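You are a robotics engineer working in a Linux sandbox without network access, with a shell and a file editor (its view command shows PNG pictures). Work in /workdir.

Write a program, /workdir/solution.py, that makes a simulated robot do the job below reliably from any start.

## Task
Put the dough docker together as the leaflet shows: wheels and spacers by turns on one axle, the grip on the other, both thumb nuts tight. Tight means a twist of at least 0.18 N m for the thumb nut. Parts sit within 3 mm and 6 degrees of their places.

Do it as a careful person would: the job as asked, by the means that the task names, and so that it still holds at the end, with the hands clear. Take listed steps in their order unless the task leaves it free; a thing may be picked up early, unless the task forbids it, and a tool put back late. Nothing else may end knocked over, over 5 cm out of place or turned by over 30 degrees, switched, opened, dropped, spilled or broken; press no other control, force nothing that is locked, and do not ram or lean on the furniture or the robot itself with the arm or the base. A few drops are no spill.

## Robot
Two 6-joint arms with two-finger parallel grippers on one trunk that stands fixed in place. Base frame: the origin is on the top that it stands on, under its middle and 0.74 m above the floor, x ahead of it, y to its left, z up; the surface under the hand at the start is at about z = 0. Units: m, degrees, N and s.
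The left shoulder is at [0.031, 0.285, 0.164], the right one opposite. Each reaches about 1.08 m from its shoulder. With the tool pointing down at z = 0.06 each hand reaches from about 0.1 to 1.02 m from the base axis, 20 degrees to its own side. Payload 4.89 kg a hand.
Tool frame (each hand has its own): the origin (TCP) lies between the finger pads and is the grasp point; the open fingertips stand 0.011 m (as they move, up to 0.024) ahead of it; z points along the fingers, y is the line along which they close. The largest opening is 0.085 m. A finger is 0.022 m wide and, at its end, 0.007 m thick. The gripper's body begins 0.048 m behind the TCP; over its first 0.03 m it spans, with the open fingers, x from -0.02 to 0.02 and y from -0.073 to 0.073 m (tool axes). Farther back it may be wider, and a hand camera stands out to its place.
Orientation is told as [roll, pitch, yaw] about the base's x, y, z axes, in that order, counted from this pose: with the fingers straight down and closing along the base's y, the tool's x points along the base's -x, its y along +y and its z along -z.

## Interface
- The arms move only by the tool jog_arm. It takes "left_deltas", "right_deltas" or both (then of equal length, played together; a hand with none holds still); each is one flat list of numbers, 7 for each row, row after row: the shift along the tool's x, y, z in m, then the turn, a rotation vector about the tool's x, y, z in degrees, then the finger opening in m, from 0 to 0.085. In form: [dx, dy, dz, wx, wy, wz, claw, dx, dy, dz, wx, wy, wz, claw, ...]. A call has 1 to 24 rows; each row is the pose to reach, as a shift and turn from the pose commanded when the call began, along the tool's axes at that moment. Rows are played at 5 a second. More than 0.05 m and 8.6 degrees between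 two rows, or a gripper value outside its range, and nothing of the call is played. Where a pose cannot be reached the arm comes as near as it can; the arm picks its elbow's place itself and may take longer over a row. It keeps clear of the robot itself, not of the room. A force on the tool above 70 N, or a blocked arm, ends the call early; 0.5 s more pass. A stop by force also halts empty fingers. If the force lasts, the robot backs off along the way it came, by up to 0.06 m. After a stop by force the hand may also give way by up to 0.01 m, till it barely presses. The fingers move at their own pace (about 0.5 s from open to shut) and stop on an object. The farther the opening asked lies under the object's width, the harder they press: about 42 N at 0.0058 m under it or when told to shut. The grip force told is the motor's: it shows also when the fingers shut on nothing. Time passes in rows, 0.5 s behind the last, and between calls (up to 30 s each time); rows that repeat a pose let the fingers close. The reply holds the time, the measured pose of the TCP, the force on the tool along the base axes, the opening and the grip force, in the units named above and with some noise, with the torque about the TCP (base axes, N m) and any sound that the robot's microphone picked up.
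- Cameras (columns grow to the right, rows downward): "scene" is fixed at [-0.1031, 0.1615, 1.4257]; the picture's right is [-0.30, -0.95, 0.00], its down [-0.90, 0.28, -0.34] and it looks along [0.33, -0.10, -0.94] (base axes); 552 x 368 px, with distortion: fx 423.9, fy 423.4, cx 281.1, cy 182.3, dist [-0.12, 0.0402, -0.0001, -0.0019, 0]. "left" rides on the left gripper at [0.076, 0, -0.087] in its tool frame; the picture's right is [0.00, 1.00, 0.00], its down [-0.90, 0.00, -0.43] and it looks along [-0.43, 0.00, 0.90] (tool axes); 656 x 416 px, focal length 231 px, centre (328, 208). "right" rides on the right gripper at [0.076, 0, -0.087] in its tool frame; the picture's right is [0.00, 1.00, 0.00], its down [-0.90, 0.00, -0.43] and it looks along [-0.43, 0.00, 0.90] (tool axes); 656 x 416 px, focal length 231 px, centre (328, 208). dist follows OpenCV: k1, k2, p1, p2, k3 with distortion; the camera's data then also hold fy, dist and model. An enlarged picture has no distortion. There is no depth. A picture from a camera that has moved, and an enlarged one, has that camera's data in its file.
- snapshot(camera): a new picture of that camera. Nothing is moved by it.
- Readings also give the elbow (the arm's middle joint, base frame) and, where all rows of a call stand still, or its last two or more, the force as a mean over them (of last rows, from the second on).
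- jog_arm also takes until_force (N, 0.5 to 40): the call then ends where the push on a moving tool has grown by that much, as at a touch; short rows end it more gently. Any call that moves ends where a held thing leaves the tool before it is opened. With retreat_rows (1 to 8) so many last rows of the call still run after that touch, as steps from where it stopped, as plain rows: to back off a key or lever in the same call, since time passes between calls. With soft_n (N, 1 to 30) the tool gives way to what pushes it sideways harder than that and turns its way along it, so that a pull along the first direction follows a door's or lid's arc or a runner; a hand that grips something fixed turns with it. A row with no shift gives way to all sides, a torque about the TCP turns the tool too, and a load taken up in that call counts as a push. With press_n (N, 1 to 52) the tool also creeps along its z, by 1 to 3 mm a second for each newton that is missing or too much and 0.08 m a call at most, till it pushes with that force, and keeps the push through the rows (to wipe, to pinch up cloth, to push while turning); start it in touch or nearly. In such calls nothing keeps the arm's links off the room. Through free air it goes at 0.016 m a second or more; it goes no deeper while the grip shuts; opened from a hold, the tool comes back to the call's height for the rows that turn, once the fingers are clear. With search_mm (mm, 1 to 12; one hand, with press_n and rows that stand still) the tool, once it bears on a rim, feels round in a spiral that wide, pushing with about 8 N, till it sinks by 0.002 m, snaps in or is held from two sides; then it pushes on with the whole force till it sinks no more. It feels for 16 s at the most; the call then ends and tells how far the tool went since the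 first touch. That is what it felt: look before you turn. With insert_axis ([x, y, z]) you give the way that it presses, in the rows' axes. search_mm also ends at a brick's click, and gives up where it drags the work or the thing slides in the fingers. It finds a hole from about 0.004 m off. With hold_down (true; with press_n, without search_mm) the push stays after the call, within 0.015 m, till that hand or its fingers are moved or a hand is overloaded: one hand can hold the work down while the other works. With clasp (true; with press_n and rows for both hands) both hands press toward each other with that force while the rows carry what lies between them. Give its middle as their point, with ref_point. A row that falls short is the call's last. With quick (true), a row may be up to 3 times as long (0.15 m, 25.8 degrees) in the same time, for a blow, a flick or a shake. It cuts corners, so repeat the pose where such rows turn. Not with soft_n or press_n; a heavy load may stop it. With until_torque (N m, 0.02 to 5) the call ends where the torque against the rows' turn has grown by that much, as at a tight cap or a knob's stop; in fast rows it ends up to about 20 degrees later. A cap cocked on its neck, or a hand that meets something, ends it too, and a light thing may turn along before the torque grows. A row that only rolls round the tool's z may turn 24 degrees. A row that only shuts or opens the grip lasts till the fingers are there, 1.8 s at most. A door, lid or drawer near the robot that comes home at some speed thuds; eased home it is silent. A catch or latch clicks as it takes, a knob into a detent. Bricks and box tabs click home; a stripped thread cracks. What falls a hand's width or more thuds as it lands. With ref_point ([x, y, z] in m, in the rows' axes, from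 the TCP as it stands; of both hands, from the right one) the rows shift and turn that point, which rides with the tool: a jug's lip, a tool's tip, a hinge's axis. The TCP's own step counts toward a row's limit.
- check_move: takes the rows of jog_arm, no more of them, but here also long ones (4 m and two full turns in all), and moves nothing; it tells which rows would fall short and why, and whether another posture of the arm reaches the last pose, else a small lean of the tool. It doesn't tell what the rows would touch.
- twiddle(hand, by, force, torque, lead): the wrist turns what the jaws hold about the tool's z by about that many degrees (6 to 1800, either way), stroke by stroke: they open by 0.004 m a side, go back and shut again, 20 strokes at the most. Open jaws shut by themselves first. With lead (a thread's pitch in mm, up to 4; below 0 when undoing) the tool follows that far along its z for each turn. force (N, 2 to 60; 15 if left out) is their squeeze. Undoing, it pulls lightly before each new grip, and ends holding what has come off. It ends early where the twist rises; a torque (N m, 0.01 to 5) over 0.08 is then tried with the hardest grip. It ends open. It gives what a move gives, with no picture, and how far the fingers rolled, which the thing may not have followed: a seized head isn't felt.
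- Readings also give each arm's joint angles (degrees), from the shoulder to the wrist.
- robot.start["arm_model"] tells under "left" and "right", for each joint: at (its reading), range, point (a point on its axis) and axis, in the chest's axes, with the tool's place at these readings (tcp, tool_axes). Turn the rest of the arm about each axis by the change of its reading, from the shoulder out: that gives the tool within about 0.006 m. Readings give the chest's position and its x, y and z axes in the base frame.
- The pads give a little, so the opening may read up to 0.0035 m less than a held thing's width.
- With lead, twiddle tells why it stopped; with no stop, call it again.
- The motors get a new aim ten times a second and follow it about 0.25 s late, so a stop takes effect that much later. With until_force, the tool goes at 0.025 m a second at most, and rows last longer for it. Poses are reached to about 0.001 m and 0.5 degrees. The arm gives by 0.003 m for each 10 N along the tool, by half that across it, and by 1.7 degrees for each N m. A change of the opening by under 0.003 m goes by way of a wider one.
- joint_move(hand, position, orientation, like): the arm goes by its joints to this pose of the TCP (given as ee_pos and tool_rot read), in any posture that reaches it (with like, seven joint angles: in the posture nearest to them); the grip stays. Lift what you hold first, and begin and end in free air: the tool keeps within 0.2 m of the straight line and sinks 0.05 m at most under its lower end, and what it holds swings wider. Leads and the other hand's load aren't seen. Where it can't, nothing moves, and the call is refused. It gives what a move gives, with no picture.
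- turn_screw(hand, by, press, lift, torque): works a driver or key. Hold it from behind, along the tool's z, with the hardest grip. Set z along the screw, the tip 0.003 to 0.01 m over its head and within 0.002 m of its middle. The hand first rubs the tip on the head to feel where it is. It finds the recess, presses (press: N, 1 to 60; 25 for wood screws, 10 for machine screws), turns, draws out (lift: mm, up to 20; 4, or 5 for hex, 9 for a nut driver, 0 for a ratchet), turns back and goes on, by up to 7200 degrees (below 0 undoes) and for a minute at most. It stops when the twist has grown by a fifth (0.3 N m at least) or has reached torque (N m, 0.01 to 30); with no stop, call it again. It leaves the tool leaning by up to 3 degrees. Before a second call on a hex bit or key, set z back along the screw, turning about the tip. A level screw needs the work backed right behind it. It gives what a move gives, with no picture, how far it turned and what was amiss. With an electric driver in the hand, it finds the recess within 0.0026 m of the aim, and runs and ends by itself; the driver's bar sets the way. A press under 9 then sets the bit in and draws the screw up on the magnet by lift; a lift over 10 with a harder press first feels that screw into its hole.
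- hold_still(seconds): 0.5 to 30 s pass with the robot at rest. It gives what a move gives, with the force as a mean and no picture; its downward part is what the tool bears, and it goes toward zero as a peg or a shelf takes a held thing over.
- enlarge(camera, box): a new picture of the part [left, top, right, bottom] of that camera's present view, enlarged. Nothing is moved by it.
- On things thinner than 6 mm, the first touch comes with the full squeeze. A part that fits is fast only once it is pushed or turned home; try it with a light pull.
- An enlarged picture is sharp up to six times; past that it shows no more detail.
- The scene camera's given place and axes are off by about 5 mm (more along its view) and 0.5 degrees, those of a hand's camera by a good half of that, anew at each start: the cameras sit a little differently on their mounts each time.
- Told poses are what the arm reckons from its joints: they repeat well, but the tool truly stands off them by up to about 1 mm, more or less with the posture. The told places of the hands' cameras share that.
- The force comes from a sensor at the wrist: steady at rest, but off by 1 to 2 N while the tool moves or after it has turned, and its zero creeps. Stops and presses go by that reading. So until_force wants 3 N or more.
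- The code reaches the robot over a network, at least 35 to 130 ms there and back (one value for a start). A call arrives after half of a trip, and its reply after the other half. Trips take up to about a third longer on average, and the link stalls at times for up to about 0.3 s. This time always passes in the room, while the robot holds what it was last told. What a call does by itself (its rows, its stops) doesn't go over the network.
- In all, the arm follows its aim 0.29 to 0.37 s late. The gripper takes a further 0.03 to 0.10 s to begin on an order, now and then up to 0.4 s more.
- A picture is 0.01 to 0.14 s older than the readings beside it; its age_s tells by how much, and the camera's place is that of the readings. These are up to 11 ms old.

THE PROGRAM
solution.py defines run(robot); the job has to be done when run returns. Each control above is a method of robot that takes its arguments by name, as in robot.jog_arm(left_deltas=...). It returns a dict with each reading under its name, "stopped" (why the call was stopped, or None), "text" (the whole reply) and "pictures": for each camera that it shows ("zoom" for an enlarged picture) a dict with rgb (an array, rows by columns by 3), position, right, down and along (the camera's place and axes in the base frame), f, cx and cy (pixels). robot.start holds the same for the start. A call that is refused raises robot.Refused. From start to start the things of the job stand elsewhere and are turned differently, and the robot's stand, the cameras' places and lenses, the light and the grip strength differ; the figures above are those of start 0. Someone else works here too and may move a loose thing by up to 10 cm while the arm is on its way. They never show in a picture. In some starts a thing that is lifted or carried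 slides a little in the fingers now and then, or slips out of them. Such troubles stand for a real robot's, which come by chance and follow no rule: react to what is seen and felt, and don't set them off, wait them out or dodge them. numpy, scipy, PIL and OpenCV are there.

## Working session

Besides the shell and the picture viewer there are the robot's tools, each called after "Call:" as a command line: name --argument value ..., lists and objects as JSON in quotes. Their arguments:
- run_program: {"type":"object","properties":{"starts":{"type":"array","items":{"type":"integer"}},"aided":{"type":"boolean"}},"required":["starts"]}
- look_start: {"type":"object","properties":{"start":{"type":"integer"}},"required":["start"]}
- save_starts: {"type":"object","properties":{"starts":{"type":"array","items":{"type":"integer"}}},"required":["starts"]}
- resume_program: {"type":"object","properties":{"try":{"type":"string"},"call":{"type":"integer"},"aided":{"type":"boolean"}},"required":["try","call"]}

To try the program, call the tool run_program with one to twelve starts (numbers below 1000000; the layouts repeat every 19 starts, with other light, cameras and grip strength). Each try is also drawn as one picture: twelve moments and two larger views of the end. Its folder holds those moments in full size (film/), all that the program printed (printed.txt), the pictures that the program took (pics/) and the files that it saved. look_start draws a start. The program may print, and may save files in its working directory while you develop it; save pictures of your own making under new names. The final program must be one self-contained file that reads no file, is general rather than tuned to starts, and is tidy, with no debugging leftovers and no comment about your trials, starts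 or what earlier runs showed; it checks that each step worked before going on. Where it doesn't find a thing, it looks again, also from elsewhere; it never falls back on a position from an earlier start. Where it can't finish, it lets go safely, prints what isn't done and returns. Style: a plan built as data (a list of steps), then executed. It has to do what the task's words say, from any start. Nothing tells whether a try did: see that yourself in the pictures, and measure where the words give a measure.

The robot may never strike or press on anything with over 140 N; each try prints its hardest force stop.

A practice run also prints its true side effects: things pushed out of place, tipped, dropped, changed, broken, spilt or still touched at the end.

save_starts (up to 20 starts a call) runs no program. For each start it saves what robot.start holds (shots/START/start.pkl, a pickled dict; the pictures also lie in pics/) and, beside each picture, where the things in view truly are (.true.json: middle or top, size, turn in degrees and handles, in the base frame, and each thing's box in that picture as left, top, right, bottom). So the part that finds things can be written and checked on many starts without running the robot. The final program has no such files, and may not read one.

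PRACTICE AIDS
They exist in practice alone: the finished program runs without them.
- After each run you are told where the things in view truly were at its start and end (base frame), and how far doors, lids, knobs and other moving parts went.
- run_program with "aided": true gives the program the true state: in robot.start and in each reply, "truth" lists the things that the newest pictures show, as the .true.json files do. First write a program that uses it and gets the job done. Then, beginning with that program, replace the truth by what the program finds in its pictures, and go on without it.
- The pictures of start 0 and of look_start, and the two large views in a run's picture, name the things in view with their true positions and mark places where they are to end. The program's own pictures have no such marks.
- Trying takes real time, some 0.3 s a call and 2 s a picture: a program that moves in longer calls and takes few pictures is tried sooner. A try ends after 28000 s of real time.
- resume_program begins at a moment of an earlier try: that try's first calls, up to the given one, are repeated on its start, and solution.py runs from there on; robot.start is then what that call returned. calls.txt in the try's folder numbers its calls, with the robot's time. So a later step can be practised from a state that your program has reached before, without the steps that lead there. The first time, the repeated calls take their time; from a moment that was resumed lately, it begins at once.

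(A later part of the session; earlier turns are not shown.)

```bash
cd /workdir; cat src/f_find.py src/g_arms.py
```

```text
# ---------------------------------------------------------------- where exactly a thing is

LOOSE = (0.01, 0.01, 0.01, 15, 15, 15)
LEVEL = (0.01, 0.01, 0.01, 0.2, 0.2, 15)
ON_TABLE = (0.01, 0.01, 0.001, 0.15, 0.15, 15)
ON_AXLE = (0.0003, 0.0003, 0.005, 1, 1, 15)
IN_HAND = (0.003, 0.0003, 0.001, 1, 4, 2)


def tilted(tilts, spacing):
    """Rotations that lean z by each of the tilts, to sides about so many degrees apart on the sphere."""
    return [turn(heading(side), tilt) for tilt in tilts
            for side in np.linspace(0, 360, max(1, round(360 * np.sin(np.radians(tilt)) / spacing)), endpoint=False)]


def attitudes(thing):
    """The rotations in which a thing like this may lie."""
    shape = thing.shape
    if shape is WHEEL:
        return [R @ turn(UP, spin) for R in tilted((0, 15, 30), 14) for spin in range(0, 30, 6)]
    if shape is SPACER:
        return tilted(range(0, 91, 18), 20)
    if shape is NUT:
        return tilted(range(0, 181, 20), 22) + [turn(UP, spin) for spin in (10, 20)]
    if shape is GRIP:
        lying = [turn(UP, spin) @ thing.pose.R for spin in range(-12, 13, 3)]
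        return [np.eye(3)] + [R @ turn(np.cross(UP, R.T @ UP), tilt) for R in lying for tilt in (-7, 0, 7)]
    return [turn(UP, end + spin) @ thing.pose.R for end in (0, 180) for spin in np.arange(-6, 6.1, 1.5)]


def settle(thing, views, solids):
    """Refine a thing's pose; what is all but level is taken to be level."""
    if thing.shape.stands:
        return refine(Thing(thing.shape, upright(at_height(thing.pose.p, 0), bearing(thing.pose.R[:, 0]))), views, solids, ON_TABLE)
    thing = refine(thing, views, solids, LOOSE)
    for end in (UP, -UP):
        if angle(thing.axis, end) < 12:
            level = refine(Thing(thing.shape, Pose(thing.pose.p, swing(thing.axis, end) @ thing.pose.R)), views, solids, LEVEL)
            if match(level, views, solids) > match(thing, views, solids) - 0.07:
                return level
    return thing


def locate(thing, views, solids, span=0.009, guesses=None):
    """Search the pictures round a thing's supposed place, in all attitudes; returns it and how well it matches."""
    guesses = guesses or [thing] + [Thing(thing.shape, Pose(thing.pose.p, R)) for R in attitudes(thing)]
    step = max(span / 6, MM)
    shifts = grid(step, span, span, 0 if thing.shape.stands else span)
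    best = [settle(guess, views, solids) for guess in shortlist(guesses, shifts, views, solids, step / 2, 5)]
    return best_match(best, views, solids)


def best_match(things, views, solids):
    return max(((thing, match(thing, views, solids)) for thing in things), key=lambda entry: entry[1])


def locate_in_hand(held, view):
    """A held part as it now lies in the tool's axes, and how well that matches; it may have slid or swung between the pads."""
    views = [view.at_hand()]
    expected, score = best_match([refine(held, views, [], IN_HAND)], views, [])
    guesses = [Thing(held.shape, Pose(np.zeros(3), turn([0, 1, 0], tilt)) @ held.pose) for tilt in range(-32, 33, 4)]
    slid = [refine(found, views, [], IN_HAND) for guess in guesses[::2] for found in shortlist([guess], grid(1.5 * MM, 0.012, 0, 0.012), views, [], MM, 1)]
    other, other_score = best_match(slid, views, [])
    return (other, other_score) if other_score > score + 0.08 else (expected, score)


def locate_on_axle(part, views, solids):
    """A part at its place on an axle or anywhere above it, and how well that matches."""
    spins = range(0, 30, 3) if part.shape.period == 30 else (0,)
    guesses = [Thing(part.shape, Pose(part.pose.p, turn(UP, spin) @ part.pose.R)) for spin in spins]
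    rises = np.arange(-2 * MM, STUD_TOP - part.pose.p[2] + part.shape.height / 2, MM)[:, None] * UP
    found = shortlist(guesses, rises, views, solids, MM / 2, 3) + shortlist(guesses, rises[:5], views, solids, MM / 2, 2)
    return best_match([refine(guess, views, solids, ON_AXLE) for guess in found], views, solids)


# ---------------------------------------------------------------- what lies where on the table

CELL = 0.002
CHART = np.stack(np.meshgrid(CELL * np.arange(-10, 310), CELL * np.arange(-290, 310), indexing="ij"), axis=-1)


def chart_at(z):
    return np.dstack([CHART, np.full(CHART.shape[:2], z)])


def clear_pixels(view, solids):
    """Per pixel, whether the table is in sight there."""
    rows, columns = view.rgb.shape[:2]
    pixels = np.stack(np.meshgrid(np.arange(1.5, columns, 4), np.arange(1.5, rows, 4)), axis=-1)
    rays = view.rays(pixels.reshape(-1, 2))
    ground = view.camera.p + rays * (view.camera.p[2] / np.maximum(-rays[:, 2:], 0.3))
    clear = (rays[:, 2] < -0.45) & ~hidden(ground, view.camera.p, [*view.screens, *solids])
    return cv2.resize(cv2.erode(clear.reshape(pixels.shape[:2]).astype(np.float32), np.ones((3, 3))), (columns, rows))


def peaks(score, least, count):
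    """The cells of the highest separate peaks of a map."""
    cells = np.argwhere((score == ndimage.maximum_filter(score, 11)) & (score > least))
    return sorted(map(tuple, cells), key=lambda cell: -score[cell])[:count]


def disc(radius):
    return (np.hypot(*np.ogrid[-25:26, -25:26]) * CELL <= radius).astype(np.float32)


class Chart:
    """The table from above, put together from several views."""

    def __init__(self, views, solids):
        self.views = views
        self.clear = [clear_pixels(view, solids) for view in views]
        self.redness, self.yellowness, self.brightness = np.moveaxis(self.tints(), -1, 0)
        self.spectra = {}

    def layers(self, z):
        """For each view, where a level plane lies in its picture, and how much the view counts there."""
        points = chart_at(z)
        for view, clear in zip(self.views, self.clear):
            pixels, sight = view.project(points), unit(view.camera.p - points)
            yield view, pixels, (lookup(clear, pixels) > 0.99) * sight[..., 2] ** 3

    def tints(self):
        """Redness, yellowness and brightness, each against the bare table's."""
        stack = []
        for view, pixels, weight in self.layers(0.018):
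            red, green, blue = np.moveaxis(np.log(lookup(view.rgb, pixels) + 8.0), -1, 0)
            tint = np.dstack([red - green, green - blue, green]).astype(np.float32)
            seen = tint[weight > 0.25]
            if len(seen) > 2000:
                tint -= np.median(seen[seen[:, 1] >= np.median(seen[:, 1])], axis=0)
                stack.append(np.where(weight[..., None] > 0.25, tint, np.inf))
        stack = np.sort(stack, axis=0)
        count = np.isfinite(stack).sum(axis=0, keepdims=True)
        middle = sum(np.take_along_axis(stack, np.maximum(count - k, 0) // 2 % len(stack), axis=0)[0] for k in (0, 1)) / 2
        return np.where(np.isfinite(middle), middle, 0)

    def spectrum(self, z):
        """The Fourier transform of the edges that the views agree on at a height."""
        if z not in self.spectra:
            total, weights = 0, 0.7
            for view, pixels, weight in self.layers(z):
                dy, dx = slopes(lookup(view.shades, pixels), 0.9)
                weight = weight * cv2.erode((weight > 0).astype(np.uint8), np.ones((5, 5)))
                total, weights = total + edge_field(dx, dy, 2 * view.floor) * weight[..., None], weights + weight
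            self.spectra[z] = fft.fft2((total @ [1, 1j] / weights).astype(np.complex64))
        return self.spectra[z]

    def blobs(self, shape, mask, inner, outer, count):
        """Small things, where a mask fills a disc and leaves a ring round it empty."""
        ring = disc(outer + 0.008) - disc(outer)
        score = cv2.filter2D(mask.astype(np.float32), -1, disc(inner) / disc(inner).sum() - ring / ring.sum())
        return [Thing(shape, upright([*CHART[cell], 0.013])) for cell in peaks(cv2.GaussianBlur(score, (0, 0), 1.5), 0.2, count)]

    def outlines(self, shape, attitudes, heights, rise, count):
        """Things whose outline shows from above, in the given attitudes, with that outline so far over their origin."""
        best, choice = np.zeros(CHART.shape[:2]), np.zeros((*CHART.shape[:2], 2), int)
        for k, R in enumerate(attitudes):
            places, tangents = Thing(shape, Pose(np.zeros(3), R)).edges(100 * UP)
            level = np.abs(places[:, 2] - rise) < 0.003
            stamp = np.zeros(CHART.shape[:2], np.complex64)
            np.add.at(stamp, tuple(np.round(places[level, :2] / CELL).astype(int).T), -doubled(unit(tangents[level, :2])) @ [1, 1j])
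            stamp = np.conj(fft.fft2(stamp)) / level.sum()
            for z in heights:
                score = fft.ifft2(self.spectrum(z) * stamp).real
                choice[score > best], best = (k, heights.index(z)), np.maximum(score, best)
        return [Thing(shape, Pose(np.r_[CHART[cell], heights[choice[cell][1]] - rise], attitudes[choice[cell][0]]))
                for cell in peaks(best, 0.12, count)]

    def candidates(self, shape, count):
        """Where things of a shape may be."""
        spins = [turn(UP, spin) for spin in range(0, 180, 3)]
        plain = (self.redness < -0.08) & (self.yellowness < -0.14)
        if shape is WHEEL:
            return self.blobs(shape, plain & (self.brightness > -0.3), 0.02, 0.033, count)
        if shape is SPACER:
            return self.blobs(shape, (self.redness > 0.33) & (self.yellowness < 0.12), 0.009, 0.018, count)
        if shape is NUT:
            return self.blobs(shape, (self.redness < -0.06) & (self.brightness < -0.25), 0.011, 0.019, count)
        if shape is GRIP:
            return (self.outlines(shape, [np.eye(3)], (0.103, 0.115), shape.height / 2, count)
                    + self.outlines(shape, [R @ turn([0, 1, 0], 90) for R in spins], (0.016, 0.028), 0, count))
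        if shape is PLATE:
            return self.outlines(shape, spins, (0.005, 0.016, 0.028), shape.height / 2, count)
        if shape is BOARD:
            return self.outlines(shape, spins, (BOARD_TOP,), BOARD_TOP, count)
        on_top = self.outlines(PLATE, spins, (SHOULDER + PLATE.height,), PLATE.height / 2, count) if shape is not FRAME else []
        return [Thing(shape, Pose(at_height(found.pose.p, 0), found.pose.R))
                for found in self.outlines(FRAME, spins, (0.005,), BASE_TOP, count) + on_top]

    def best_views(self, thing, solids):
        """The views that show a thing best."""
        def worth(view):
            return len(view.outline(thing, solids)[0]) * unit(view.camera.p - thing.pose.p)[2] / view.grain(thing.pose.p)
        return sorted(self.views, key=worth)[-4:]

    def find(self, shape, count, solids):
        """Up to so many things of a shape, the surest first, that lie clear of the solids and of each other."""
        def free(thing):
            return shape.stands or gap_to_solids(np.r_[thing.pose.p, 0.002][None], solids) > 0

        found = [locate(guess, self.best_views(guess, solids), solids, 0.012) for guess in self.candidates(shape, count + 2) if free(guess)]
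        kept = []
        for thing, score in sorted(found, key=lambda entry: -entry[1]):
            if score > 0.3 and free(thing) and all(np.linalg.norm((thing.pose.p - other.pose.p)[:2]) > 0.9 * shape.size for other, _ in kept):
                kept.append((thing, score))
        return kept[:count]


def backdrop(points):
    """The leaflet and the wall behind it as solids, from the slanted plane on which most of the high points lie."""
    points = points[(points[:, 2] > 0.02) & (points[:, 0] > 0.25)]
    best = points[:0]
    for corners in np.random.default_rng(0).choice(points, (400, 3)) if len(points) else []:
        normal = unit(np.cross(*(corners[1:] - corners[0])))
        near = points[np.abs((points - corners[0]) @ normal) < 0.004]
        if 0.2 < abs(normal[2]) < 0.85 and len(near) > len(best):
            best = near
    if len(best) < 20:
        raise Setback("the leaflet was not seen")
    middle = best.mean(axis=0)
    normal = np.linalg.svd(best - middle, full_matrices=False)[2][2]
    normal *= np.sign(normal[2])
    sideways = unit(np.cross(normal, UP))
    upward = np.cross(sideways, normal)
    face = Pose(middle - middle[2] / upward[2] * upward, np.column_stack([upward, sideways, normal]))
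    low, high = np.percentile(face.into(best), [1, 99], axis=0) + [[-0.03], [0.03]]
    length = max(high[0], 0.33)
    return [Box(face, (0, low[1], -0.15), (length, high[1], 0)),
            Box(upright(at_height(face.out([length, 0, 0]), 0), bearing(upward)), (0.04, -2, 0), (1, 2, 2))]


# ---------------------------------------------------------------- moving the arms

WIDE, SHUT = 0.085, 0.0
ROWS_PER_CALL = 24


def along_line(start, end, step=0.04):
    distance, degrees = start.gap(end)
    count = int(max(1, np.ceil(distance / step), np.ceil(degrees / 8)))
    return [start.toward(end, k / count) for k in range(1, count + 1)]


def along_joints(hand, start, end, count=1):
    """At least count poses, each a row's length from the last, on which the joints turn evenly."""
    first, last = joints_for(hand, start, 10), joints_for(hand, end)
    while first is not None and last is not None:
        poses = [forward(hand, q) for q in np.linspace(first, last, count + 1)]
        longest = np.max([np.divide(a.gap(b), (0.042, 8.0)) for a, b in zip(poses, poses[1:])])
        if longest <= 1:
            return poses[1:]
        count = int(np.ceil(count * longest))
    return None


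class Arms:
    """The two arms with their cameras, told by poses in the base frame."""

    def __init__(self, robot):
        self.robot = robot
        self.readings = robot.hold_still(seconds=0.5)
        self.claw = {hand: WIDE for hand in HANDS}
        self.mount = {hand: CAMERA_MOUNT for hand in HANDS}
        self.offsets = {hand: [] for hand in HANDS}

    def read(self, hand, name):
        return np.array(self.readings[f"{hand}_{name}"], float)

    def pose(self, hand):
        return Pose(self.read(hand, "ee_pos"), Rot.from_euler("xyz", self.read(hand, "tool_rot"), degrees=True).as_matrix() @ DOWN)

    def joints(self, hand):
        return np.delete(self.read(hand, "joint angles"), 2)

    def opening(self, hand):
        return float(self.read(hand, "opening"))

    def rows(self, hand, start, poses):
        steps = [start.inverse() @ pose for pose in poses]
        return [float(x) for step in steps for x in (*step.p, *Rot.from_matrix(step.R).as_rotvec(degrees=True), self.claw[hand])]

    def play(self, paths, **options):
        """Move one hand or both through equally many poses; returns why they were stopped, if they were."""
        for k in range(0, len(next(iter(paths.values()))), ROWS_PER_CALL):
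            deltas = {f"{hand}_deltas": self.rows(hand, path[k - 1] if k else self.pose(hand), path[k:k + ROWS_PER_CALL])
                      for hand, path in paths.items()}
            self.readings = self.robot.jog_arm(**deltas, **options)
            if self.readings["stopped"]:
                return self.readings["stopped"]
        return None

    def follow(self, hand, path):
        """Move through free air, and come to rest."""
        stop = self.play({hand: path + path[-1:]})
        if stop:
            raise Setback(f"the {hand} hand was stopped: {stop}")

    def line(self, hand, goal, step=0.04):
        self.follow(hand, along_line(self.pose(hand), goal, step))

    def feel(self, hand, goal, force, step=0.005):
        """Move slowly toward a pose; returns whether a touch ended the move."""
        return bool(self.play({hand: along_line(self.pose(hand), goal, step) + [goal]}, until_force=force))

    def roll(self, hand, degrees, step=24, wait=0, **options):
        """Turn the tool about its own axis after waiting so many rows; returns why it was stopped, if it was."""
        angles = [0] * wait + list(np.linspace(0, degrees, int(np.ceil(abs(degrees) / step)) + 1)[1:])
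        rows = [float(x) for a in angles for x in (0, 0, 0, 0, 0, a, self.claw[hand])]
        self.readings = self.robot.jog_arm(**{f"{hand}_deltas": rows}, **options)
        return self.readings["stopped"]

    def set_claw(self, hand, opening):
        self.claw[hand] = opening
        self.play({hand: [self.pose(hand)]})

    def reaches(self, hand, poses):
        """Whether the robot, too, finds that the hand gets to these poses one after the other."""
        reply = self.robot.check_move(**{f"{hand}_deltas": self.rows(hand, self.pose(hand), poses)})
        return not reply.get(f"{hand} hand would fall short")

    def view(self, hand, points=None):
        """A picture from the hand's camera, enlarged so far that it still holds the points."""
        if points is None:
            picture = self.robot.snapshot(camera=hand)["pictures"][hand]
        else:
            whole = self.robot.start["pictures"][hand]
            size, local = np.array(whole["rgb"].shape[1::-1]), (self.pose(hand) @ self.mount[hand]).into(points)
            pixels = np.clip(size / 2 + whole["f"] * local[:, :2] / np.maximum(local[:, 2:], 0.01), 0, size)
            half = size / 2 * np.clip((np.ptp(pixels, axis=0) / size).max(), 0.2, 1)
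            centre = np.clip((pixels.min(axis=0) + pixels.max(axis=0)) / 2, half, size - half)
            box = [int(round(x)) for x in (*(centre - half), *(centre + half))]
            picture = self.robot.enlarge(camera=hand, box=box)["pictures"]["zoom"]
        axes = Rot.from_matrix(np.column_stack([picture["right"], picture["down"], picture["along"]])).as_matrix()
        tool = Pose(np.array(picture["position"]), axes) @ CAMERA_MOUNT.inverse()
        self.offsets[hand].append(self.pose(hand).p - tool.p)  # the camera's told place is off by a fixed shift
        return View(picture, tool.shifted(np.median(self.offsets[hand], axis=0)), self.mount[hand], self.opening(hand))
```

```bash
cd /workdir; cat src/h_plan.py src/i_scene.py
```

```text
# ---------------------------------------------------------------- choosing poses and ways that are clear

FINGER_MARGIN, HAND_MARGIN, ARM_MARGIN, SELF_MARGIN = 0.0012, 0.005, 0.015, 0.02
AMPLE = 0.012  # more room than this is no better
APPROACH = 0.045
HOVER = STUD_TOP + 0.012  # the height of a part's underside before it is lowered
THREADED = SHOULDER - 0.012  # a part lowered to here can only slide on down its axle


@dataclass
class Hold:
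    """How a part is taken."""
    height: float  # of the fingers on its axis
    depths: tuple  # how far their tips may pass that point
    opening: float  # on the way there
    rise: float = 12 * MM  # straight up, till it is free


HOLDS = {WHEEL: Hold(0, (6 * MM, 5 * MM, 4 * MM, 3 * MM), 72 * MM),
         SPACER: Hold(0, (8 * MM, 6 * MM, 4.5 * MM, 3 * MM), 35 * MM),
         GRIP: Hold(36 * MM, (10 * MM, 8 * MM, 6 * MM), 44 * MM, rise=32 * MM),
         NUT: Hold(3 * MM, (6 * MM, 4.5 * MM, 3 * MM), 40 * MM),
         PLATE: Hold(0, (5.5 * MM, 3.5 * MM, 1.2 * MM), 54 * MM)}


def load_balls(held):
    """Balls in the tool's axes that fill a held part."""
    shape = held.shape
    if shape is PLATE:
        rows = [(x, y, 0, 0.004) for x in np.linspace(-0.064, 0.064, 9) for y in (-0.016, 0.016)]
    elif shape is GRIP:
        rows = [(0, 0, z, 0.0147) for z in np.linspace(-0.038, 0.038, 5)]
    else:
        rows = [(*((shape.width - shape.height) / 2 * way), shape.height / 2) for way in SPIKES]
    return placed(held.pose, np.array(rows))


class Space:
    """The room that one arm has among solids, with the other arm at rest."""

    def __init__(self, hand, solids, other_joints):
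        self.hand, self.solids, self.other = hand, solids, whole_arm(OTHER[hand], other_joints)

    def finger_room(self, pose, openings):
        balls = placed(pose, np.vstack([finger_balls(opening) for opening in openings]))
        return gap_to_solids(balls, self.solids) - FINGER_MARGIN

    def room(self, poses, opening, held=None):
        """The least clearance beyond the margins at any of the poses; below 0 if one is blocked or out of reach."""
        riding = [hand_balls(opening) + [0, 0, 0, HAND_MARGIN], finger_balls(opening) + [0, 0, 0, FINGER_MARGIN]]
        riding = np.vstack(riding + ([load_balls(held)] if held else []))
        moving, least = [], 1.0
        for pose in poses:
            q = joints_for(self.hand, pose)
            if q is None:
                return -1.0
            (near, far), hand = arm_balls(self.hand, q), placed(pose, riding)
            moving += [near[3:], far + [0, 0, 0, ARM_MARGIN], hand]
            least = min(least, gap_to_balls(np.vstack([far[-5:], hand]), near) - HAND_MARGIN,
                        gap_to_balls(np.vstack([near, far, hand]), self.other) - SELF_MARGIN)
        return min(least, gap_to_solids(np.vstack(moving), self.solids))

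    def way(self, start, goal, opening, held=None):
        """Rows from one pose to another: direct if there is room, else over the top; None if there is no way."""
        wanted = min(AMPLE, self.room([start], opening, held), self.room([goal], opening, held)) - MM
        ways = []
        for height in (0.0, 0.12, 0.18, 0.25, 0.32):
            up, over = (Pose(at_height(end.p, max(end.p[2], height)), end.R) for end in (start, goal))
            rise, fall = (along_line(a, b) if a.p[2] != b.p[2] else [] for a, b in ((start, up), (over, goal)))
            for stops in ([], [Pose(np.array([0.3, 0.1 * SIDE[self.hand], max(height, 0.25)]), tool_down(0))]):
                legs = [along_joints(self.hand, a, b) for a, b in zip([up] + stops, stops + [over])]
                if None not in legs:
                    ways.append(rise + sum(legs, []) + fall)
        for path in sorted(ways, key=len):
            fine = [a.toward(b, share) for a, b in zip([start] + path, path) for share in (0.33, 0.67, 1)]
            middle = [pose for pose in fine if min(np.linalg.norm(pose.p - end.p) for end in (start, goal)) > 0.04]
            if self.room(fine, opening, held) >= wanted and (not middle or self.room(middle, opening, held) >= 0.7 * AMPLE):
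                return path
        return None


def effort(hand, joints, pose):
    """About how many seconds it takes to get to a pose, or None if it is out of reach."""
    q = joints_for(hand, pose)
    if q is None:
        return None
    start = forward(hand, joints)
    return max(np.linalg.norm(pose.p - start.p) / 0.2, np.abs(q - joints).max() / 40, start.gap(pose)[1] / 40)


def cramp(room):
    """The cost of having little room."""
    return 6 * (1 - min(room, AMPLE) / AMPLE) ** 2


def cheapest(options, surcharge):
    """Yield options (cost, choice) by their whole cost; surcharge gives an extra cost and a result, or None."""
    waiting = []
    for cost, choice in sorted((option for option in options if option[0] is not None), key=lambda option: option[0]) + [(np.inf, None)]:
        while waiting and waiting[0][0] <= cost:
            yield heapq.heappop(waiting)[::2]
        priced = surcharge(choice) if choice else None
        if priced:
            heapq.heappush(waiting, (cost + priced[0], id(choice), priced[1]))


def backed_off(tool, distance):
    return tool.shifted(-distance * tool.R[:, 2])


def underside(tool, held):
    """The height of the lowest point of the fingers and of what they hold."""
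    return min([tool.p[2] - 0.017] + ([(placed(tool, load_balls(held)) @ [0, 0, 1, -1]).min()] if held else []))


def lookouts(space, joints, target, points, opening, held=None, unlike=()):
    """Poses above all parts from which the camera sees the points round a target, and not from the sides in unlike."""
    options = []
    for yaw, lean, distance in itertools.product(range(-180, 180, 15), (0, -25, 25, 50), (0.085, 0.13, 0.18, 0.23)):
        for x, y in ((0.076, 0), (0.076, 0.05), (0.076, -0.05), (0.0, 0), (0.13, 0)):
            R = tool_down(yaw, lean)
            pose = Pose(target - R @ [x, y, distance], R)
            sight = pose.out(CAMERA_MOUNT.p) - target
            if underside(pose, held) > STUD_TOP + 0.005 and all(angle(sight, side) > 24 for side in unlike):
                seconds = effort(space.hand, joints, pose)
                options.append((seconds and seconds + 22 * distance + angle(sight, UP) / 12 + abs(lean) / 25, pose))

    def surcharge(pose):
        room = space.room([pose], opening, held)
        if room < AMPLE:
            return None
        camera = pose @ CAMERA_MOUNT
        local = camera.into(points)
        screens = finger_boxes(pose, opening) + space.solids + (Thing(held.shape, pose @ held.pose).solids() if held else [])
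        lost = hidden(points, camera.p, screens) | np.any(np.abs(local[:, :2]) > local[:, 2:] * [1.3, 0.85], axis=1)
        return 12 * lost.mean(), pose

    return (pose for _, pose in cheapest(options, surcharge))


@dataclass
class Grasp:
    tool: Pose
    opening: float  # of the fingers on their way there
    held: Thing  # the part in the tool's axes
    lift: list  # the shifts of the tool that take it away


def finger_places(space, tool, shape, slide):
    """Places near a pose of the tool where the fingers have room round a part: cost, pose and opening, the best first."""
    hold = HOLDS[shape]
    places = [(500 * (hold.depths[0] - depth) + 150 * abs(aside) + 200 * (hold.opening - opening), depth, aside, opening)
              for depth in hold.depths for aside in {0, slide, -slide} for opening in (hold.opening, shape.width + 8 * MM)]
    for cost, depth, aside, opening in sorted(places):
        pose = Pose(tool.out([aside, 0, depth - fingertip(shape.width)]), tool.R)
        if space.finger_room(pose, (shape.width, opening)) >= 0:
            yield cost, pose, opening


def lifts(space, tool, shape):
    """Clear ways out with a part: straight up at first, then up, back or away from the arm's foot."""
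    outward = unit(at_height(tool.p - ARM_BASE[space.hand], 0))
    for way in (UP, -tool.R[:, 2], unit(outward + UP), unit(outward + 0.3 * UP)):
        lift = [HOLDS[shape].rise * UP + distance * way for distance in (0, 0.015, 0.04, 0.07)]
        if space.room([tool.shifted(shift) for shift in lift], shape.width) >= 0:
            yield lift


def grasps(space, joints, thing, bonus):
    """Ways to take a part, the cheapest first; bonus prices a grasp for what follows, or rules it out."""
    shape, options = thing.shape, []
    for part, lean in itertools.product(ways_up(thing), range(-90, 91, 15)):
        by_one_spike = shape is WHEEL and abs(lean) > 15  # a leaning pad is too short for two
        spins = (0, 180) if shape is PLATE else np.arange(0, 360, shape.period or 15) + (0 if by_one_spike else 15)
        for spin in spins:
            tool = part @ Pose(HOLDS[shape].height * UP, tool_down(spin, lean))
            seconds = effort(space.hand, joints, tool) if angle(tool.R[:, 2], -UP) < 62 else None
            slide = 6 * MM if by_one_spike or shape in (SPACER, NUT) else 0
            options.append((seconds and 0.4 * seconds + abs(lean) / 7 + (lean < 0), (part, tool, slide)))

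    def surcharge(choice):
        part, tool, slide = choice
        if space.room([backed_off(tool, 0.03)], shape.width) < -0.01:
            return None
        for cost, pose, opening in itertools.islice(finger_places(space, tool, shape, slide), 2):
            own = gap_to_solids(placed(pose, hand_balls(shape.width)), thing.solids())
            if min(own, space.room([backed_off(pose, back) for back in np.linspace(0, APPROACH, 5)], opening)) >= 0:
                grasp = Grasp(pose, opening, Thing(shape, pose.inverse() @ part), next(lifts(space, pose, shape), None))
                extra = grasp.lift and bonus(grasp)
                if extra is not None:
                    return cost + extra + cramp(2 * space.room([backed_off(pose, 0.006).shifted(0.006 * UP)], opening)), grasp
        return None

    return cheapest(options, surcharge)


def ways_up(thing):
    """The poses of a part with z at an end that may go on top; a round part gets its y level."""
    pose = thing.pose
    if not thing.shape.period and angle(thing.axis, UP) % 180 > 1:
        level = unit(np.cross(UP, thing.axis))
        pose = Pose(pose.p, np.column_stack([np.cross(level, thing.axis), level, thing.axis]))
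    if thing.shape is NUT:
        return [pose]
    return [end for end in (pose, pose @ Pose(np.zeros(3), turn([1, 0, 0], 180))) if end.R[2, 2] > -0.3]


def tool_for(held, place, bottom):
    """The pose of the tool that has the held part upright over a place, its underside at a height."""
    return Pose(at_height(place.p, bottom + held.shape.height / 2), place.R) @ held.pose.inverse()


def settings(space, joints, held, place, seat):
    """Ways to lower a held part on its place: the cost, the place turned to suit, and how low its underside can be taken."""
    shape = held.shape
    turned = [Pose(place.p, turn(UP, spin) @ place.R) for spin in ((0,) if shape is PLATE else range(0, 360, 15))]
    options = [(effort(space.hand, joints, tool_for(held, place, HOVER)), place) for place in turned]
    opening = shape.width + 0.01

    def surcharge(place):
        lowest = HOVER
        for bottom in np.linspace(STUD_TOP, seat, 2 + int((STUD_TOP - seat) / 0.005)):
            tool = tool_for(held, place, bottom)
            if space.room([tool, backed_off(tool, APPROACH / 2), backed_off(tool, APPROACH)], opening) < 0:
                break
            lowest = bottom
        room = space.room([tool_for(held, place, HOVER)], shape.width)
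        if lowest > max(seat + MM, THREADED) or room < 0:
            return None
        return cramp(room) + 30 * (lowest - seat), (place, lowest)

    return cheapest(options, surcharge)


def longest_roll(space, point, opening):
    """The first and the last yaw of the longest clear turn of the upright tool at a point, in the sense that tightens."""
    best, run = [], []
    for yaw in range(360, -360, -6):
        pose = Pose(point, tool_down(yaw))
        run = run + [yaw] if space.room([pose], opening) >= 0 else []
        best = max(best, run, key=len)
    return (best[0], best[-1]) if best else (0, 0)


def free_spots(solids, radius):
    """Points on flat, free ground where both hands get to, the nearest to the middle first."""
    patch = np.vstack([np.zeros(3), *(share * radius * np.array(SPIKES) for share in (0.5, 1))])
    spots = []
    for spot in sorted(grid(0.02, 0.12, 0.2, 0) + [0.3, 0, 0], key=lambda spot: np.hypot(spot[0] - 0.3, spot[1])):
        for ground in (0, BOARD_TOP):
            gaps = np.min([solid.distance(at_height(spot, ground + 0.004) + patch) for solid in solids], axis=0)
            if np.all(np.abs(gaps - 0.004) < MM) and gap_to_solids(np.array([[*spot[:2], 0.12, 0.08]]), solids) > 0:
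                spots.append(at_height(spot, ground))
    return spots


def layings(space, joints, grasp, spots):
    """Poses of the tool that lay the held part down on one of the spots, as nearly upright as may be."""
    shape, options = grasp.held.shape, []
    for spot, yaw, pivot in itertools.product(spots, range(0, 360, 30), range(-120, 121, 30)):
        R = turn(UP, yaw) @ grasp.tool.R @ turn([0, 1, 0], pivot)
        tilt = angle(R @ grasp.held.axis, UP)
        rest = shape.height / 2 * abs(np.cos(np.radians(tilt))) + shape.width / 2 * np.sin(np.radians(tilt))
        tool = Pose(spot + (rest + 2 * MM) * UP - R @ grasp.held.pose.p, R)
        if angle(R[:, 2], -UP) < 62 and (pivot == 0 or shape is not PLATE):
            seconds = effort(space.hand, joints, tool)
            options.append((seconds and 0.4 * seconds + (tilt if shape is NUT else min(tilt, 180 - tilt)) / 10, tool))

    def surcharge(tool):
        poses = [tool, backed_off(tool, APPROACH), tool.shifted(0.05 * UP)]
        return (0, tool) if space.room(poses, shape.width + 0.01) >= 0 else None

    return cheapest(options, surcharge)


# ---------------------------------------------------------------- what is known of the table

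PLACES = {**AXLES, "axles": np.zeros(3)}
RAILS = np.array([-15 * MM, 85 * MM, 0])  # where the side plate lies on its board
SURE, LIKELY, GONE = 0.45, 0.3, 0.15  # matches


class Lost(Setback):
    """A thing is not where it was last seen."""


@dataclass(frozen=True)
class Step:
    action: str
    part: Shape
    axle: str
    seat: float  # the height of the part's underside after the step

    def __str__(self):
        return f"{self.action.replace('_', ' ')}: {self.part.name}, {self.axle}, {self.seat / MM:.0f} mm up"

    def seated(self, excess=0.0, spin=0.0):
        """The part at its place, or so far above it, in the frame's axes."""
        return Thing(self.part, upright(PLACES[self.axle] + (self.seat + excess + self.part.height / 2) * UP, spin))


def assembled(parts):
    """The frame with parts on it as one shape. A wheel may turn, so its spikes only count as hiding things."""
    if not parts:
        return FRAME
    rims, tubes, solids = list(FRAME.rims), list(FRAME.tubes), list(FRAME.solids)
    for part in parts:
        spiked = part.shape is WHEEL
        rims += [edge + np.outer([1, 0, 0, 0], part.pose.p) for edge in part.shape.rims[:-1 if spiked else None]]
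        tubes += [] if spiked else [bar + np.r_[part.pose.p, np.zeros(5)] for bar in part.shape.tubes]
        solids += part.solids()
    return replace(FRAME, name="docker", rims=rims, tubes=tubes, solids=solids)


def surroundings(thing, margin=0.008):
    """Points all round a thing."""
    return thing.pose.p + (thing.shape.size + margin) * np.vstack([SPIKES, UP, -UP])


class Scene:
    """Where the things were last seen."""

    def __init__(self, backdrop_solids):
        self.furniture = CAMERA_POST + backdrop_solids
        self.boards, self.loose = [], []
        self.docker = None
        self.fitted = {}  # for each step begun, its part on the frame, in the frame's axes

    def solids(self, *but):
        things = [thing for thing in (*self.boards, self.docker, *self.loose) if thing and thing not in but]
        return [TABLE, *self.furniture, *(solid for thing in things for solid in thing.solids())]

    def place(self, step):
        return self.docker.pose @ upright(PLACES[step.axle])

    def note(self, step, part):
        """Note how a step's part sits on the frame; None if it does not."""
        self.fitted = {key: value for key, value in {**self.fitted, step: part}.items() if value}
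        self.docker.shape = assembled(self.fitted.values())

    def excess(self, step):
        """How far a step's part is above its seat."""
        return self.fitted[step].pose.p[2] - step.seated().pose.p[2]

    def take_stock(self, views, wanted):
        """Find the docker and the wanted numbers of loose parts anew; returns whether all were surely found."""
        chart, solids = Chart(views, self.furniture), list(self.furniture)
        docker = assembled(self.fitted.values())
        found, sure = {}, True
        for shape, count in {BOARD: 2, docker: 1, **wanted}.items():
            matches = chart.find(shape, count, solids) if count else []
            found[shape] = [thing for thing, _ in matches]
            sure &= sum(score > SURE for _, score in matches) == count
            solids += [solid for thing in found[shape] if shape is not BOARD for solid in thing.solids()]
        rails = [board.pose.out(RAILS) for board in self.boards if board.shape is PEG_BOARD] + [plate.pose.p for plate in found[PLATE]]
        self.boards = with_rails(found[BOARD], rails[0]) if rails and found[BOARD] else found[BOARD]
        self.docker = next(iter(found[docker]), None)
        self.loose = [part for shape in wanted for part in found[shape]]
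        return sure

    def check_tall(self, view):
        """Make sure that the things that a hand could run into still stand where they did, as far as they are in sight."""
        for thing in [self.docker] + [part for part in self.loose if part.shape is GRIP]:
            solids = self.solids(thing)
            if len(view.outline(thing, solids)[0]) > 60 and match(settle(thing, [view], solids), [view], solids) < GONE:
                raise Lost(f"the {thing.shape.name} has been moved")


def with_rails(boards, place):
    """The boards, with the rails and the peg on the one where the rails come nearest to a place."""
    board, pose = min(((board, board.pose @ upright([0, 0, 0], end)) for board in boards for end in (0, 180)),
                      key=lambda option: np.linalg.norm(option[1].out(RAILS) - place))
    return [Thing(PEG_BOARD, pose) if other is board else other for other in boards]
```

```bash
cd /workdir; cat src/j_job.py src/k_run.py
```

```text
# ---------------------------------------------------------------- the job

# Poses of the left hand as x, y, z, yaw and lean; the right hand mirrors them.
SURVEY = [(0.40, 0.22, 0.30, 0, 0), (0.38, 0.20, 0.24, 55, 0), (0.38, 0.20, 0.24, -55, 0),
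          (0.34, 0.14, 0.23, 0, -15), (0.28, 0.15, 0.27, 0, 22), (0.36, 0.32, 0.25, 0, 22)]
FURTHER = [(0.42, 0.48, 0.25, 0, 0), (0.30, 0.52, 0.25, 50, 0), (0.24, 0.24, 0.22, 30, 10), (0.22, 0.10, 0.22, -40, 10),
           (0.30, 0.04, 0.24, -90, 0), (0.40, 0.06, 0.26, -130, 0)]
PARKS = [(0.35, 0.47, 0.28, 0, 0), (0.44, 0.46, 0.30, 0, 0), (0.48, 0.42, 0.34, 0, 0), (0.40, 0.34, 0.36, 0, 0)]
PITCH, THREAD = MM, 6 * MM  # a nut takes the thread this far above its seat
GIVE = 0.35 * MM  # of the arm along the tool, per newton
SNUG, TWIST = 0.1, 0.27  # N m; a thumb nut is tight from 0.18 on


def pose_of(hand, x, y, z, yaw, lean):
    return Pose(np.array([x, y * SIDE[hand], z]), tool_down(yaw * SIDE[hand], lean))


def first(options, count=12):
    return itertools.islice(options, count)


class Job:
    def __init__(self, robot, plan):
        self.arms, self.scene, self.plan = Arms(robot), None, plan
        self.held = dict.fromkeys(HANDS)  # a part in the tool's axes
        self.taken = None  # the last grasp
        self.failed = []  # poses of the tool that did not work
        self.stale = True

    # ---- getting about

    def space(self, hand, *but):
        return Space(hand, self.scene.solids(*but), self.arms.joints(OTHER[hand]))

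    def width(self, hand):
        return self.held[hand].shape.width if self.held[hand] else self.arms.claw[hand]

    def go(self, hand, goal, beyond=()):
        """Move to a pose on a clear way, if there is one and the poses beyond it are in reach too."""
        path = self.space(hand).way(self.arms.pose(hand), goal, self.width(hand), self.held[hand])
        if not path or not self.arms.reaches(hand, [*path[3::4], goal, *beyond]):
            return False
        self.arms.follow(hand, path)
        return True

    def parks(self, hand):
        space = self.space(hand)
        return sorted((pose_of(hand, *spot) for spot in PARKS), key=lambda pose: -min(space.room([pose], WIDE), 2 * AMPLE))

    def park(self, hand):
        parks = self.parks(hand)
        if self.arms.pose(hand).gap(parks[0])[0] > 0.01 and not any(self.go(hand, pose) for pose in parks):
            raise Setback(f"the {hand} hand finds no way aside")

    def space_when_parked(self, hand, *but):
        return Space(hand, self.scene.solids(*but), joints_for(OTHER[hand], self.parks(OTHER[hand])[0]))

    # ---- looking

    def look(self, hand, points=None):
        view = self.arms.view(hand, points)
        if self.held[hand]:
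            view.screens += Thing(self.held[hand].shape, view.tool @ self.held[hand].pose).solids()
        return view

    def go_and_face(self, hand, target, points, unlike=(), near=None):
        """Move to where the camera sees the points round a target."""
        joints = self.arms.joints(hand) if near is None else joints_for(hand, near)
        options = lookouts(self.space(hand), joints, target, points, self.width(hand), self.held[hand], unlike)
        if not any(self.go(hand, pose) for pose in first(options)):
            raise Setback(f"the {hand} hand finds no place to look from")

    def first_survey(self):
        """Both hands look over the table together; the same pictures tell where the cameras sit and the leaflet stands."""
        views = {hand: [] for hand in HANDS}
        for spot in SURVEY:
            ends = {hand: (self.arms.pose(hand), pose_of(hand, *spot)) for hand in HANDS}
            count = max(len(along_joints(hand, *ends[hand])) for hand in HANDS)
            stop = self.arms.play({hand: along_joints(hand, *ends[hand], count) + [ends[hand][1]] for hand in HANDS})
            if stop:
                raise Setback(f"the survey was stopped: {stop}")
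            for hand in HANDS:
                views[hand].append(self.look(hand))
        points = {}
        for hand in HANDS:
            self.arms.mount[hand], points[hand] = calibrate(views[hand])
        self.scene = Scene(backdrop(np.vstack(list(points.values()))))
        return sum(views.values(), [])

    def tour(self, spots):
        """Pictures from those of the spots that the hands can get to, one hand after the other."""
        views = []
        for hand in HANDS:
            self.park(OTHER[hand])
            views += [self.look(hand) for spot in spots if self.go(hand, pose_of(hand, *spot))]
        return views

    def survey(self):
        """Find all that is still needed, and look from further places if something is missing."""
        needed = [step.part for step in self.plan if not self.scene or step not in self.scene.fitted]
        wanted = {shape: needed.count(shape) - sum(bool(held and held.shape is shape) for held in self.held.values())
                  for shape in (GRIP, PLATE, WHEEL, SPACER, NUT)}
        views = self.tour(SURVEY) if self.scene else self.first_survey()
        if not self.scene.take_stock(views, wanted):
            self.scene.take_stock(views + self.tour(FURTHER), wanted)
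        if not self.scene.docker:
            raise Lost("the frame was not found")
        self.stale = False

    def inspect(self, hand, part):
        """Look at a loose part closely from two sides."""
        top = part.pose.p + (abs(part.axis[2]) * part.shape.height / 2 + 0.002) * UP
        views = []
        for _ in range(2):
            self.go_and_face(hand, top, top + part.shape.size * np.array(SPIKES), [view.camera.p - top for view in views])
            if not views:
                self.scene.check_tall(self.look(hand))
            views.append(self.look(hand, surroundings(part, 0.012)))
        found, score = locate(part, views, self.scene.solids(part))
        if score < SURE:
            raise Lost(f"the {part.shape.name} is not where it was")
        part.pose = found.pose
        return views

    def see_docker(self, hand, step, earlier=(), covers=()):
        """Measure the docker's pose in a new picture, along with earlier ones; returns them all."""
        docker = self.scene.docker
        view = self.look(hand, docker.pose.out([[x, y, z] for x in (-0.085, 0.085) for y in (-0.035, 0.035) for z in (step.seat, STUD_TOP)]))
        views, solids = [*earlier, view], self.scene.solids(docker) + list(covers)
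        found = settle(docker, views, solids) if earlier else locate(docker, views, solids)[0]
        if match(found, [view], solids) < LIKELY:
            raise Lost("the frame is not where it was")
        docker.pose = found.pose
        return views

    def see_held(self, hand):
        """Measure how the part lies between the fingers."""
        held = self.held[hand]
        view = self.arms.view(hand, self.arms.pose(hand).out(surroundings(held)))
        found, score = locate_in_hand(held, view)
        if score < LIKELY:
            self.put_back(hand)
            raise Lost(f"the {held.shape.name} does not lie in the hand as it should")
        self.held[hand] = found
        return found

    def see_on_axle(self, hand, step):
        """Measure how a step's part sits on its axle."""
        self.scene.note(step, None)
        views = []
        for _ in range(2):
            part = Thing(step.part, self.scene.docker.pose @ step.seated().pose)
            top = part.pose.p + (step.part.height / 2 + 0.002) * UP
            if views or angle(self.arms.pose(hand).R[:, 2], -UP) > 20:
                self.go_and_face(hand, top, top + step.part.width / 2 * np.array(SPIKES), [UP] + [view.camera.p - top for view in views])
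            views += self.see_docker(hand, step, covers=part.solids())
            found, score = locate_on_axle(Thing(step.part, self.scene.docker.pose @ step.seated().pose), views, self.scene.solids())
            if score > SURE:
                break
        if score < LIKELY:
            raise Lost(f"the {step.part.name} is not on the frame")
        local = self.scene.docker.pose.inverse() @ found.pose
        self.scene.note(step, step.seated(local.p[2] - step.seated().pose.p[2], bearing(local.R[:, 0]) if step.part is NUT else 0))

    # ---- taking a part

    def grasps(self, hand, part, sequel):
        """Grasps of a loose part; sequel gives the ways to go on from a grasp, each with its cost."""
        space, joints, costs = self.space_when_parked(hand, part), self.arms.joints(hand), {}

        def bonus(grasp):
            key = tuple(np.round(grasp.held.pose.R[:, 0 if part.shape is PLATE else 2], 1))
            if key not in costs:
                costs[key] = next(sequel(space, joints, grasp), [None])[0]
            shyness = sum(4 for pose in self.failed if np.all(np.less(pose.gap(grasp.tool), (0.02, 25))))
            return costs[key] and costs[key] + shyness

        return (grasp for _, grasp in grasps(space, joints, part, bonus))

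    def grasps_for(self, hand, part, step):
        """Grasps after which a part can be set on its place."""
        return self.grasps(hand, part, lambda space, joints, grasp: settings(space, joints, grasp.held, self.scene.place(step), step.seat))

    def choose(self, step):
        """A hand and a loose part for a step: the flattest part that a hand on its side can take and set on, if any."""
        def awkwardness(choice):
            hand, part = choice
            return max(0, -SIDE[hand] * part.pose.p[1]) + 0.1 * (1 - abs(part.axis[2]))

        choices = sorted(((hand, part) for part in self.scene.loose if part.shape is step.part for hand in HANDS), key=awkwardness)
        if not choices:
            raise Lost(f"no {step.part.name} was found")
        return next((choice for choice in choices if any(self.grasps_for(*choice, step))), choices[0])

    def take(self, step):
        """Get a part for a step into a hand; one that can't be set on from where it lies is laid elsewhere first."""
        for _ in range(3):
            hand, part = self.choose(step)
            self.park(OTHER[hand])
            self.arms.claw[hand] = WIDE
            views = self.inspect(hand, part)
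            if self.pick(hand, part, views, self.grasps_for(hand, part, step)):
                return hand
            self.lay_elsewhere(hand, part, views)
        raise Setback(f"no way to take a {step.part.name}")

    def lay_elsewhere(self, hand, part, views):
        spots = free_spots(self.scene.solids(part), part.shape.size + 0.022)[:3]
        if not self.pick(hand, part, views, self.grasps(hand, part, lambda *grasp: layings(*grasp, spots))):
            raise Setback(f"no way to grasp the {part.shape.name}")
        for _, tool in first(layings(self.space(hand), self.arms.joints(hand), self.taken, spots)):
            if self.go(hand, tool.shifted(0.05 * UP), [tool]):
                return self.set_down(hand, tool)
        self.put_back(hand)

    def pick(self, hand, part, views, options):
        """Take up an inspected part by the first of the grasps that the hand gets to; returns whether there was one."""
        for grasp in first(options):
            self.arms.claw[hand] = grasp.opening
            if self.go(hand, backed_off(grasp.tool, APPROACH), [grasp.tool, grasp.tool.shifted(grasp.lift[-1])]):
                break
        else:
            return False
        self.failed.append(grasp.tool)
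        solids, view = self.scene.solids(part), self.look(hand, surroundings(part))
        found = settle(part, views + [view], solids)
        if match(found, [view], solids) < LIKELY:
            raise Lost(f"the {part.shape.name} has been moved")
        grasp.tool = found.pose @ part.pose.inverse() @ grasp.tool
        self.close_on(hand, part.shape, grasp.tool)
        self.scene.loose.remove(part)
        self.held[hand], self.taken = Thing(part.shape, self.arms.pose(hand).inverse() @ grasp.tool @ grasp.held.pose), grasp
        self.arms.follow(hand, along_line(self.arms.pose(hand), grasp.tool.shifted(grasp.lift[0]), 0.008)
                         + [grasp.tool.shifted(shift) for shift in grasp.lift[1:]])
        self.failed.pop()
        return True

    def close_on(self, hand, shape, tool):
        """Bring the open fingers round a part and shut them."""
        self.arms.line(hand, backed_off(tool, 0.022))
        if self.arms.feel(hand, tool, 6) and self.arms.pose(hand).gap(tool)[0] > 2 * MM:
            raise Lost(f"the fingers met something on their way to the {shape.name}")
        self.arms.line(hand, tool)
        opening = self.arms.claw[hand]
        self.arms.set_claw(hand, SHUT)
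        if not self.grips(hand, shape):
            self.arms.set_claw(hand, opening)
            raise Lost(f"the fingers did not shut on the {shape.name}")

    def grips(self, hand, shape):
        return abs(self.arms.opening(hand) - shape.width) < 3.5 * MM

    def let_go(self, hand, shape):
        """Open the fingers a little and draw them off."""
        self.held[hand] = None
        self.arms.set_claw(hand, shape.width + 0.01)
        self.arms.line(hand, backed_off(self.arms.pose(hand), APPROACH), 0.015)

    def set_down(self, hand, tool):
        """Lower the held part from above a pose of the tool till it touches, and leave it there."""
        held = self.held[hand]
        if not self.arms.feel(hand, tool.shifted(8 * MM * UP), 5):
            self.arms.feel(hand, tool.shifted(-2 * MM * UP), 5, 2 * MM)
        self.scene.loose.append(Thing(held.shape, self.arms.pose(hand) @ held.pose))
        self.let_go(hand, held.shape)

    def put_back(self, hand):
        """Set the held part down where it was taken."""
        tool, lift = self.taken.tool, self.taken.lift
        if self.go(hand, tool.shifted(lift[-1])):
            self.arms.line(hand, tool.shifted(lift[0]), 0.015)
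            self.set_down(hand, tool)

    # ---- putting a part on

    def setting(self, hand, step):
        """Ways to lower the held part on the step's place."""
        options = settings(self.space(hand), self.arms.joints(hand), self.held[hand], self.scene.place(step), step.seat)
        options = [choice for _, choice in first(options, 6)]
        if not options:
            self.put_back(hand)
            raise Setback(f"no way to set the {step.part.name} on")
        return options

    def hover(self, hand, step):
        """Bring the held part right over its place; returns that place and how low the part can be taken."""
        place, _ = self.setting(hand, step)[0]
        tops = self.scene.docker.pose.out([[x, y, STUD_TOP + 0.003] for x in (-0.068, 0, 0.068) for y in (-0.02, 0.02)])
        self.go_and_face(hand, at_height(place.p, STUD_TOP), tops, near=tool_for(self.held[hand], place, HOVER))
        views = self.see_docker(hand, step)
        for place, lowest in self.setting(hand, step):
            if self.go(hand, tool_for(self.held[hand], place, HOVER), [tool_for(self.held[hand], place, lowest)]):
                break
        else:
            raise Setback(f"no way to bring the {step.part.name} over its place")
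        self.see_held(hand)
        self.see_docker(hand, step, views)
        seen = self.scene.place(step)
        return seen if step.part is PLATE else Pose(seen.p, place.R), lowest

    def lower(self, hand, place, lowest):
        """Lower the held part till it touches; returns the height of its underside."""
        held = self.held[hand]
        for height in (HOVER - 4 * MM, STUD_TOP + 3 * MM):
            self.arms.line(hand, tool_for(held, place, height))
        self.arms.feel(hand, tool_for(held, place, lowest - MM), 6, 3 * MM)
        return (self.arms.pose(hand) @ held.pose).p[2] - held.shape.height / 2

    def put_on(self, step, excess=0.0):
        """Take a part and set it on the frame, where it comes to rest so far above its seat."""
        hand = next((hand for hand in HANDS if self.held[hand]), None) or self.take(step)
        self.park(OTHER[hand])
        place, lowest = self.hover(hand, step)
        reached = self.lower(hand, place, lowest)
        if reached > max(step.seat + excess + 2 * MM, THREADED + 4 * MM):
            raise Setback(f"the {step.part.name} caught at {reached / MM:.0f} mm")
        self.see_docker(hand, step)
        self.let_go(hand, step.part)
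        self.see_on_axle(hand, step)

    def slide_on(self, step):
        if step not in self.scene.fitted:
            self.put_on(step)
        if abs(self.scene.excess(step)) > 2.5 * MM:
            raise Setback(f"the {step.part.name} is not on its seat")
        self.scene.note(step, step.seated())

    # ---- screwing a nut on

    def screw_on(self, step):
        if step not in self.scene.fitted:
            self.put_on(step, THREAD)
        hand, first_yaw, last_yaw = self.best_roll(step)
        self.park(OTHER[hand])
        self.arms.claw[hand] = NUT.width + 0.01
        if not self.go(hand, backed_off(self.on_nut(step, first_yaw), APPROACH)):
            raise Setback("no way to the nut")
        self.see_on_axle(hand, step)
        tight = self.run_down(hand, step, first_yaw, last_yaw)
        self.let_go(hand, NUT)
        self.see_on_axle(hand, step)
        if not tight or self.scene.excess(step) > 2 * MM:
            raise Setback("the nut is not tight yet")
        self.scene.note(step, step.seated())

    def on_nut(self, step, yaw):
        """The pose of the upright tool with its pads on the nut's rim."""
        nut = self.scene.docker.pose @ self.scene.fitted[step].pose
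        return Pose(nut.p + (fingertip(NUT.width) - 2 * MM) * UP, tool_down(yaw))

    def best_roll(self, step):
        """The hand that has the longest strokes at a nut, with the yaws between which it can turn."""
        def length(option):
            hand, first_yaw, last_yaw = option
            return min(first_yaw - last_yaw, 330) - 100 * self.arms.pose(hand).gap(self.on_nut(step, 0))[0]

        point = self.on_nut(step, 0).p - max(self.scene.excess(step), 0) / 2 * UP
        hand, first_yaw, last_yaw = max(((hand, *longest_roll(self.space_when_parked(hand, self.scene.docker), point, NUT.width + 0.01))
                                         for hand in HANDS), key=length)
        if first_yaw - last_yaw < 60:
            raise Setback("no room to turn the nut")
        return hand, first_yaw, last_yaw

    def run_down(self, hand, step, first_yaw, last_yaw):
        """Turn a nut stroke by stroke, pressing so that the frame stays put; returns whether it came tight."""
        flats = bearing((self.scene.docker.pose @ self.scene.fitted[step].pose).R[:, 0]) + 15
        yaw, total, snug = first_yaw, 0, False
        while total < 360 * (THREAD / PITCH + 3):
            start = first_yaw - (first_yaw - flats) % 30
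            self.arms.roll(hand, yaw - start)
            self.close_on(hand, NUT, self.on_nut(step, start)) if not total else self.regrip(hand, self.on_nut(step, start))
            free = self.arms.read(hand, "ft_force")[2]
            sweep = min(start - last_yaw, 300)
            if snug and self.wring(hand, sweep):
                return self.ease(hand, free)
            snug = not snug and bool(self.arms.roll(hand, sweep, wait=2, press_n=10, until_torque=SNUG))
            turned = (start - bearing(-self.arms.pose(hand).R[:, 0]) + 15) % 360 - 15
            self.ease(hand, free)
            yaw = flats = start - turned
            total += max(turned, 30)
            self.scene.note(step, step.seated(max(self.scene.excess(step) - PITCH * turned / 360, 0)))
        return False

    def regrip(self, hand, tool):
        self.arms.line(hand, tool)
        self.arms.set_claw(hand, SHUT)
        if not self.grips(hand, NUT):
            self.arms.set_claw(hand, NUT.width + 0.01)
            raise Lost("the fingers did not shut on the nut")

    def wring(self, hand, sweep):
        """Turn on in small steps under a firm press; returns whether the twist was reached."""
        zero = self.arms.read(hand, "ft_torque")[2]
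        for k in range(int(min(sweep, 90) / 5)):
            self.arms.roll(hand, 5, step=2.5, wait=1 if k else 8, press_n=30)
            if self.arms.read(hand, "ft_torque")[2] - zero > TWIST:
                return True
        return False

    def ease(self, hand, free):
        """Take the press off, then open the fingers."""
        for _ in range(3):
            press = self.arms.read(hand, "ft_force")[2] - free
            if press > 4:
                self.arms.line(hand, self.arms.pose(hand).shifted(press * GIVE * UP))
        self.arms.set_claw(hand, NUT.width + 0.01)
        return True

    # ---- when things go wrong

    def withdraw(self):
        """Raise the hands clear of the parts, and note what they have lost."""
        for hand in HANDS:
            if self.held[hand] and not self.grips(hand, self.held[hand].shape):
                self.held[hand], self.stale = None, True
                self.arms.claw[hand] = WIDE
            tool = self.arms.pose(hand)
            if not self.held[hand] and tool.p[2] < 0.16:
                tool = backed_off(tool, APPROACH)
                self.arms.line(hand, tool, 0.015)
            if underside(tool, self.held[hand]) < HOVER:
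                self.arms.line(hand, tool.shifted((HOVER - underside(tool, self.held[hand])) * UP), 0.015)

    def finish(self):
        """Set down what the hands hold, and move them aside."""
        self.withdraw()
        for hand in HANDS:
            if self.held[hand]:
                self.put_back(hand)
        for hand in HANDS:
            self.park(hand)


# ---------------------------------------------------------------- the plan

TRIES = 6


def build_plan():
    """The leaflet's steps, in its order."""
    plan, height = [], BASE_TOP
    for part in (WHEEL, SPACER) * 3 + (WHEEL,):
        plan.append(Step("slide_on", part, "wheel axle", height))
        height += part.height
    plan += [Step("slide_on", GRIP, "grip axle", BASE_TOP), Step("slide_on", PLATE, "axles", SHOULDER)]
    return plan + [Step("screw_on", NUT, axle, SHOULDER + PLATE.height) for axle in AXLES]


def carry_out(job, step, robot):
    """Try a step till it has worked; returns whether it has."""
    for attempt in range(TRIES):
        try:
            if attempt:
                job.withdraw()
            if job.stale:
                job.survey()
            getattr(job, step.action)(step)
            return True
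        except (Setback, robot.Refused) as trouble:
            print(f"{step}: {trouble}")
            job.stale |= isinstance(trouble, Lost)
    return False


def run(robot):
    plan = build_plan()
    job, todo = Job(robot, plan), list(plan)
    while todo and carry_out(job, todo[0], robot):
        print(f"done, {todo.pop(0)}")
    try:
        job.finish()
    except (Setback, robot.Refused) as trouble:
        print(f"the hands could not be moved aside: {trouble}")
    for step in todo:
        print(f"NOT done, {step}")
```

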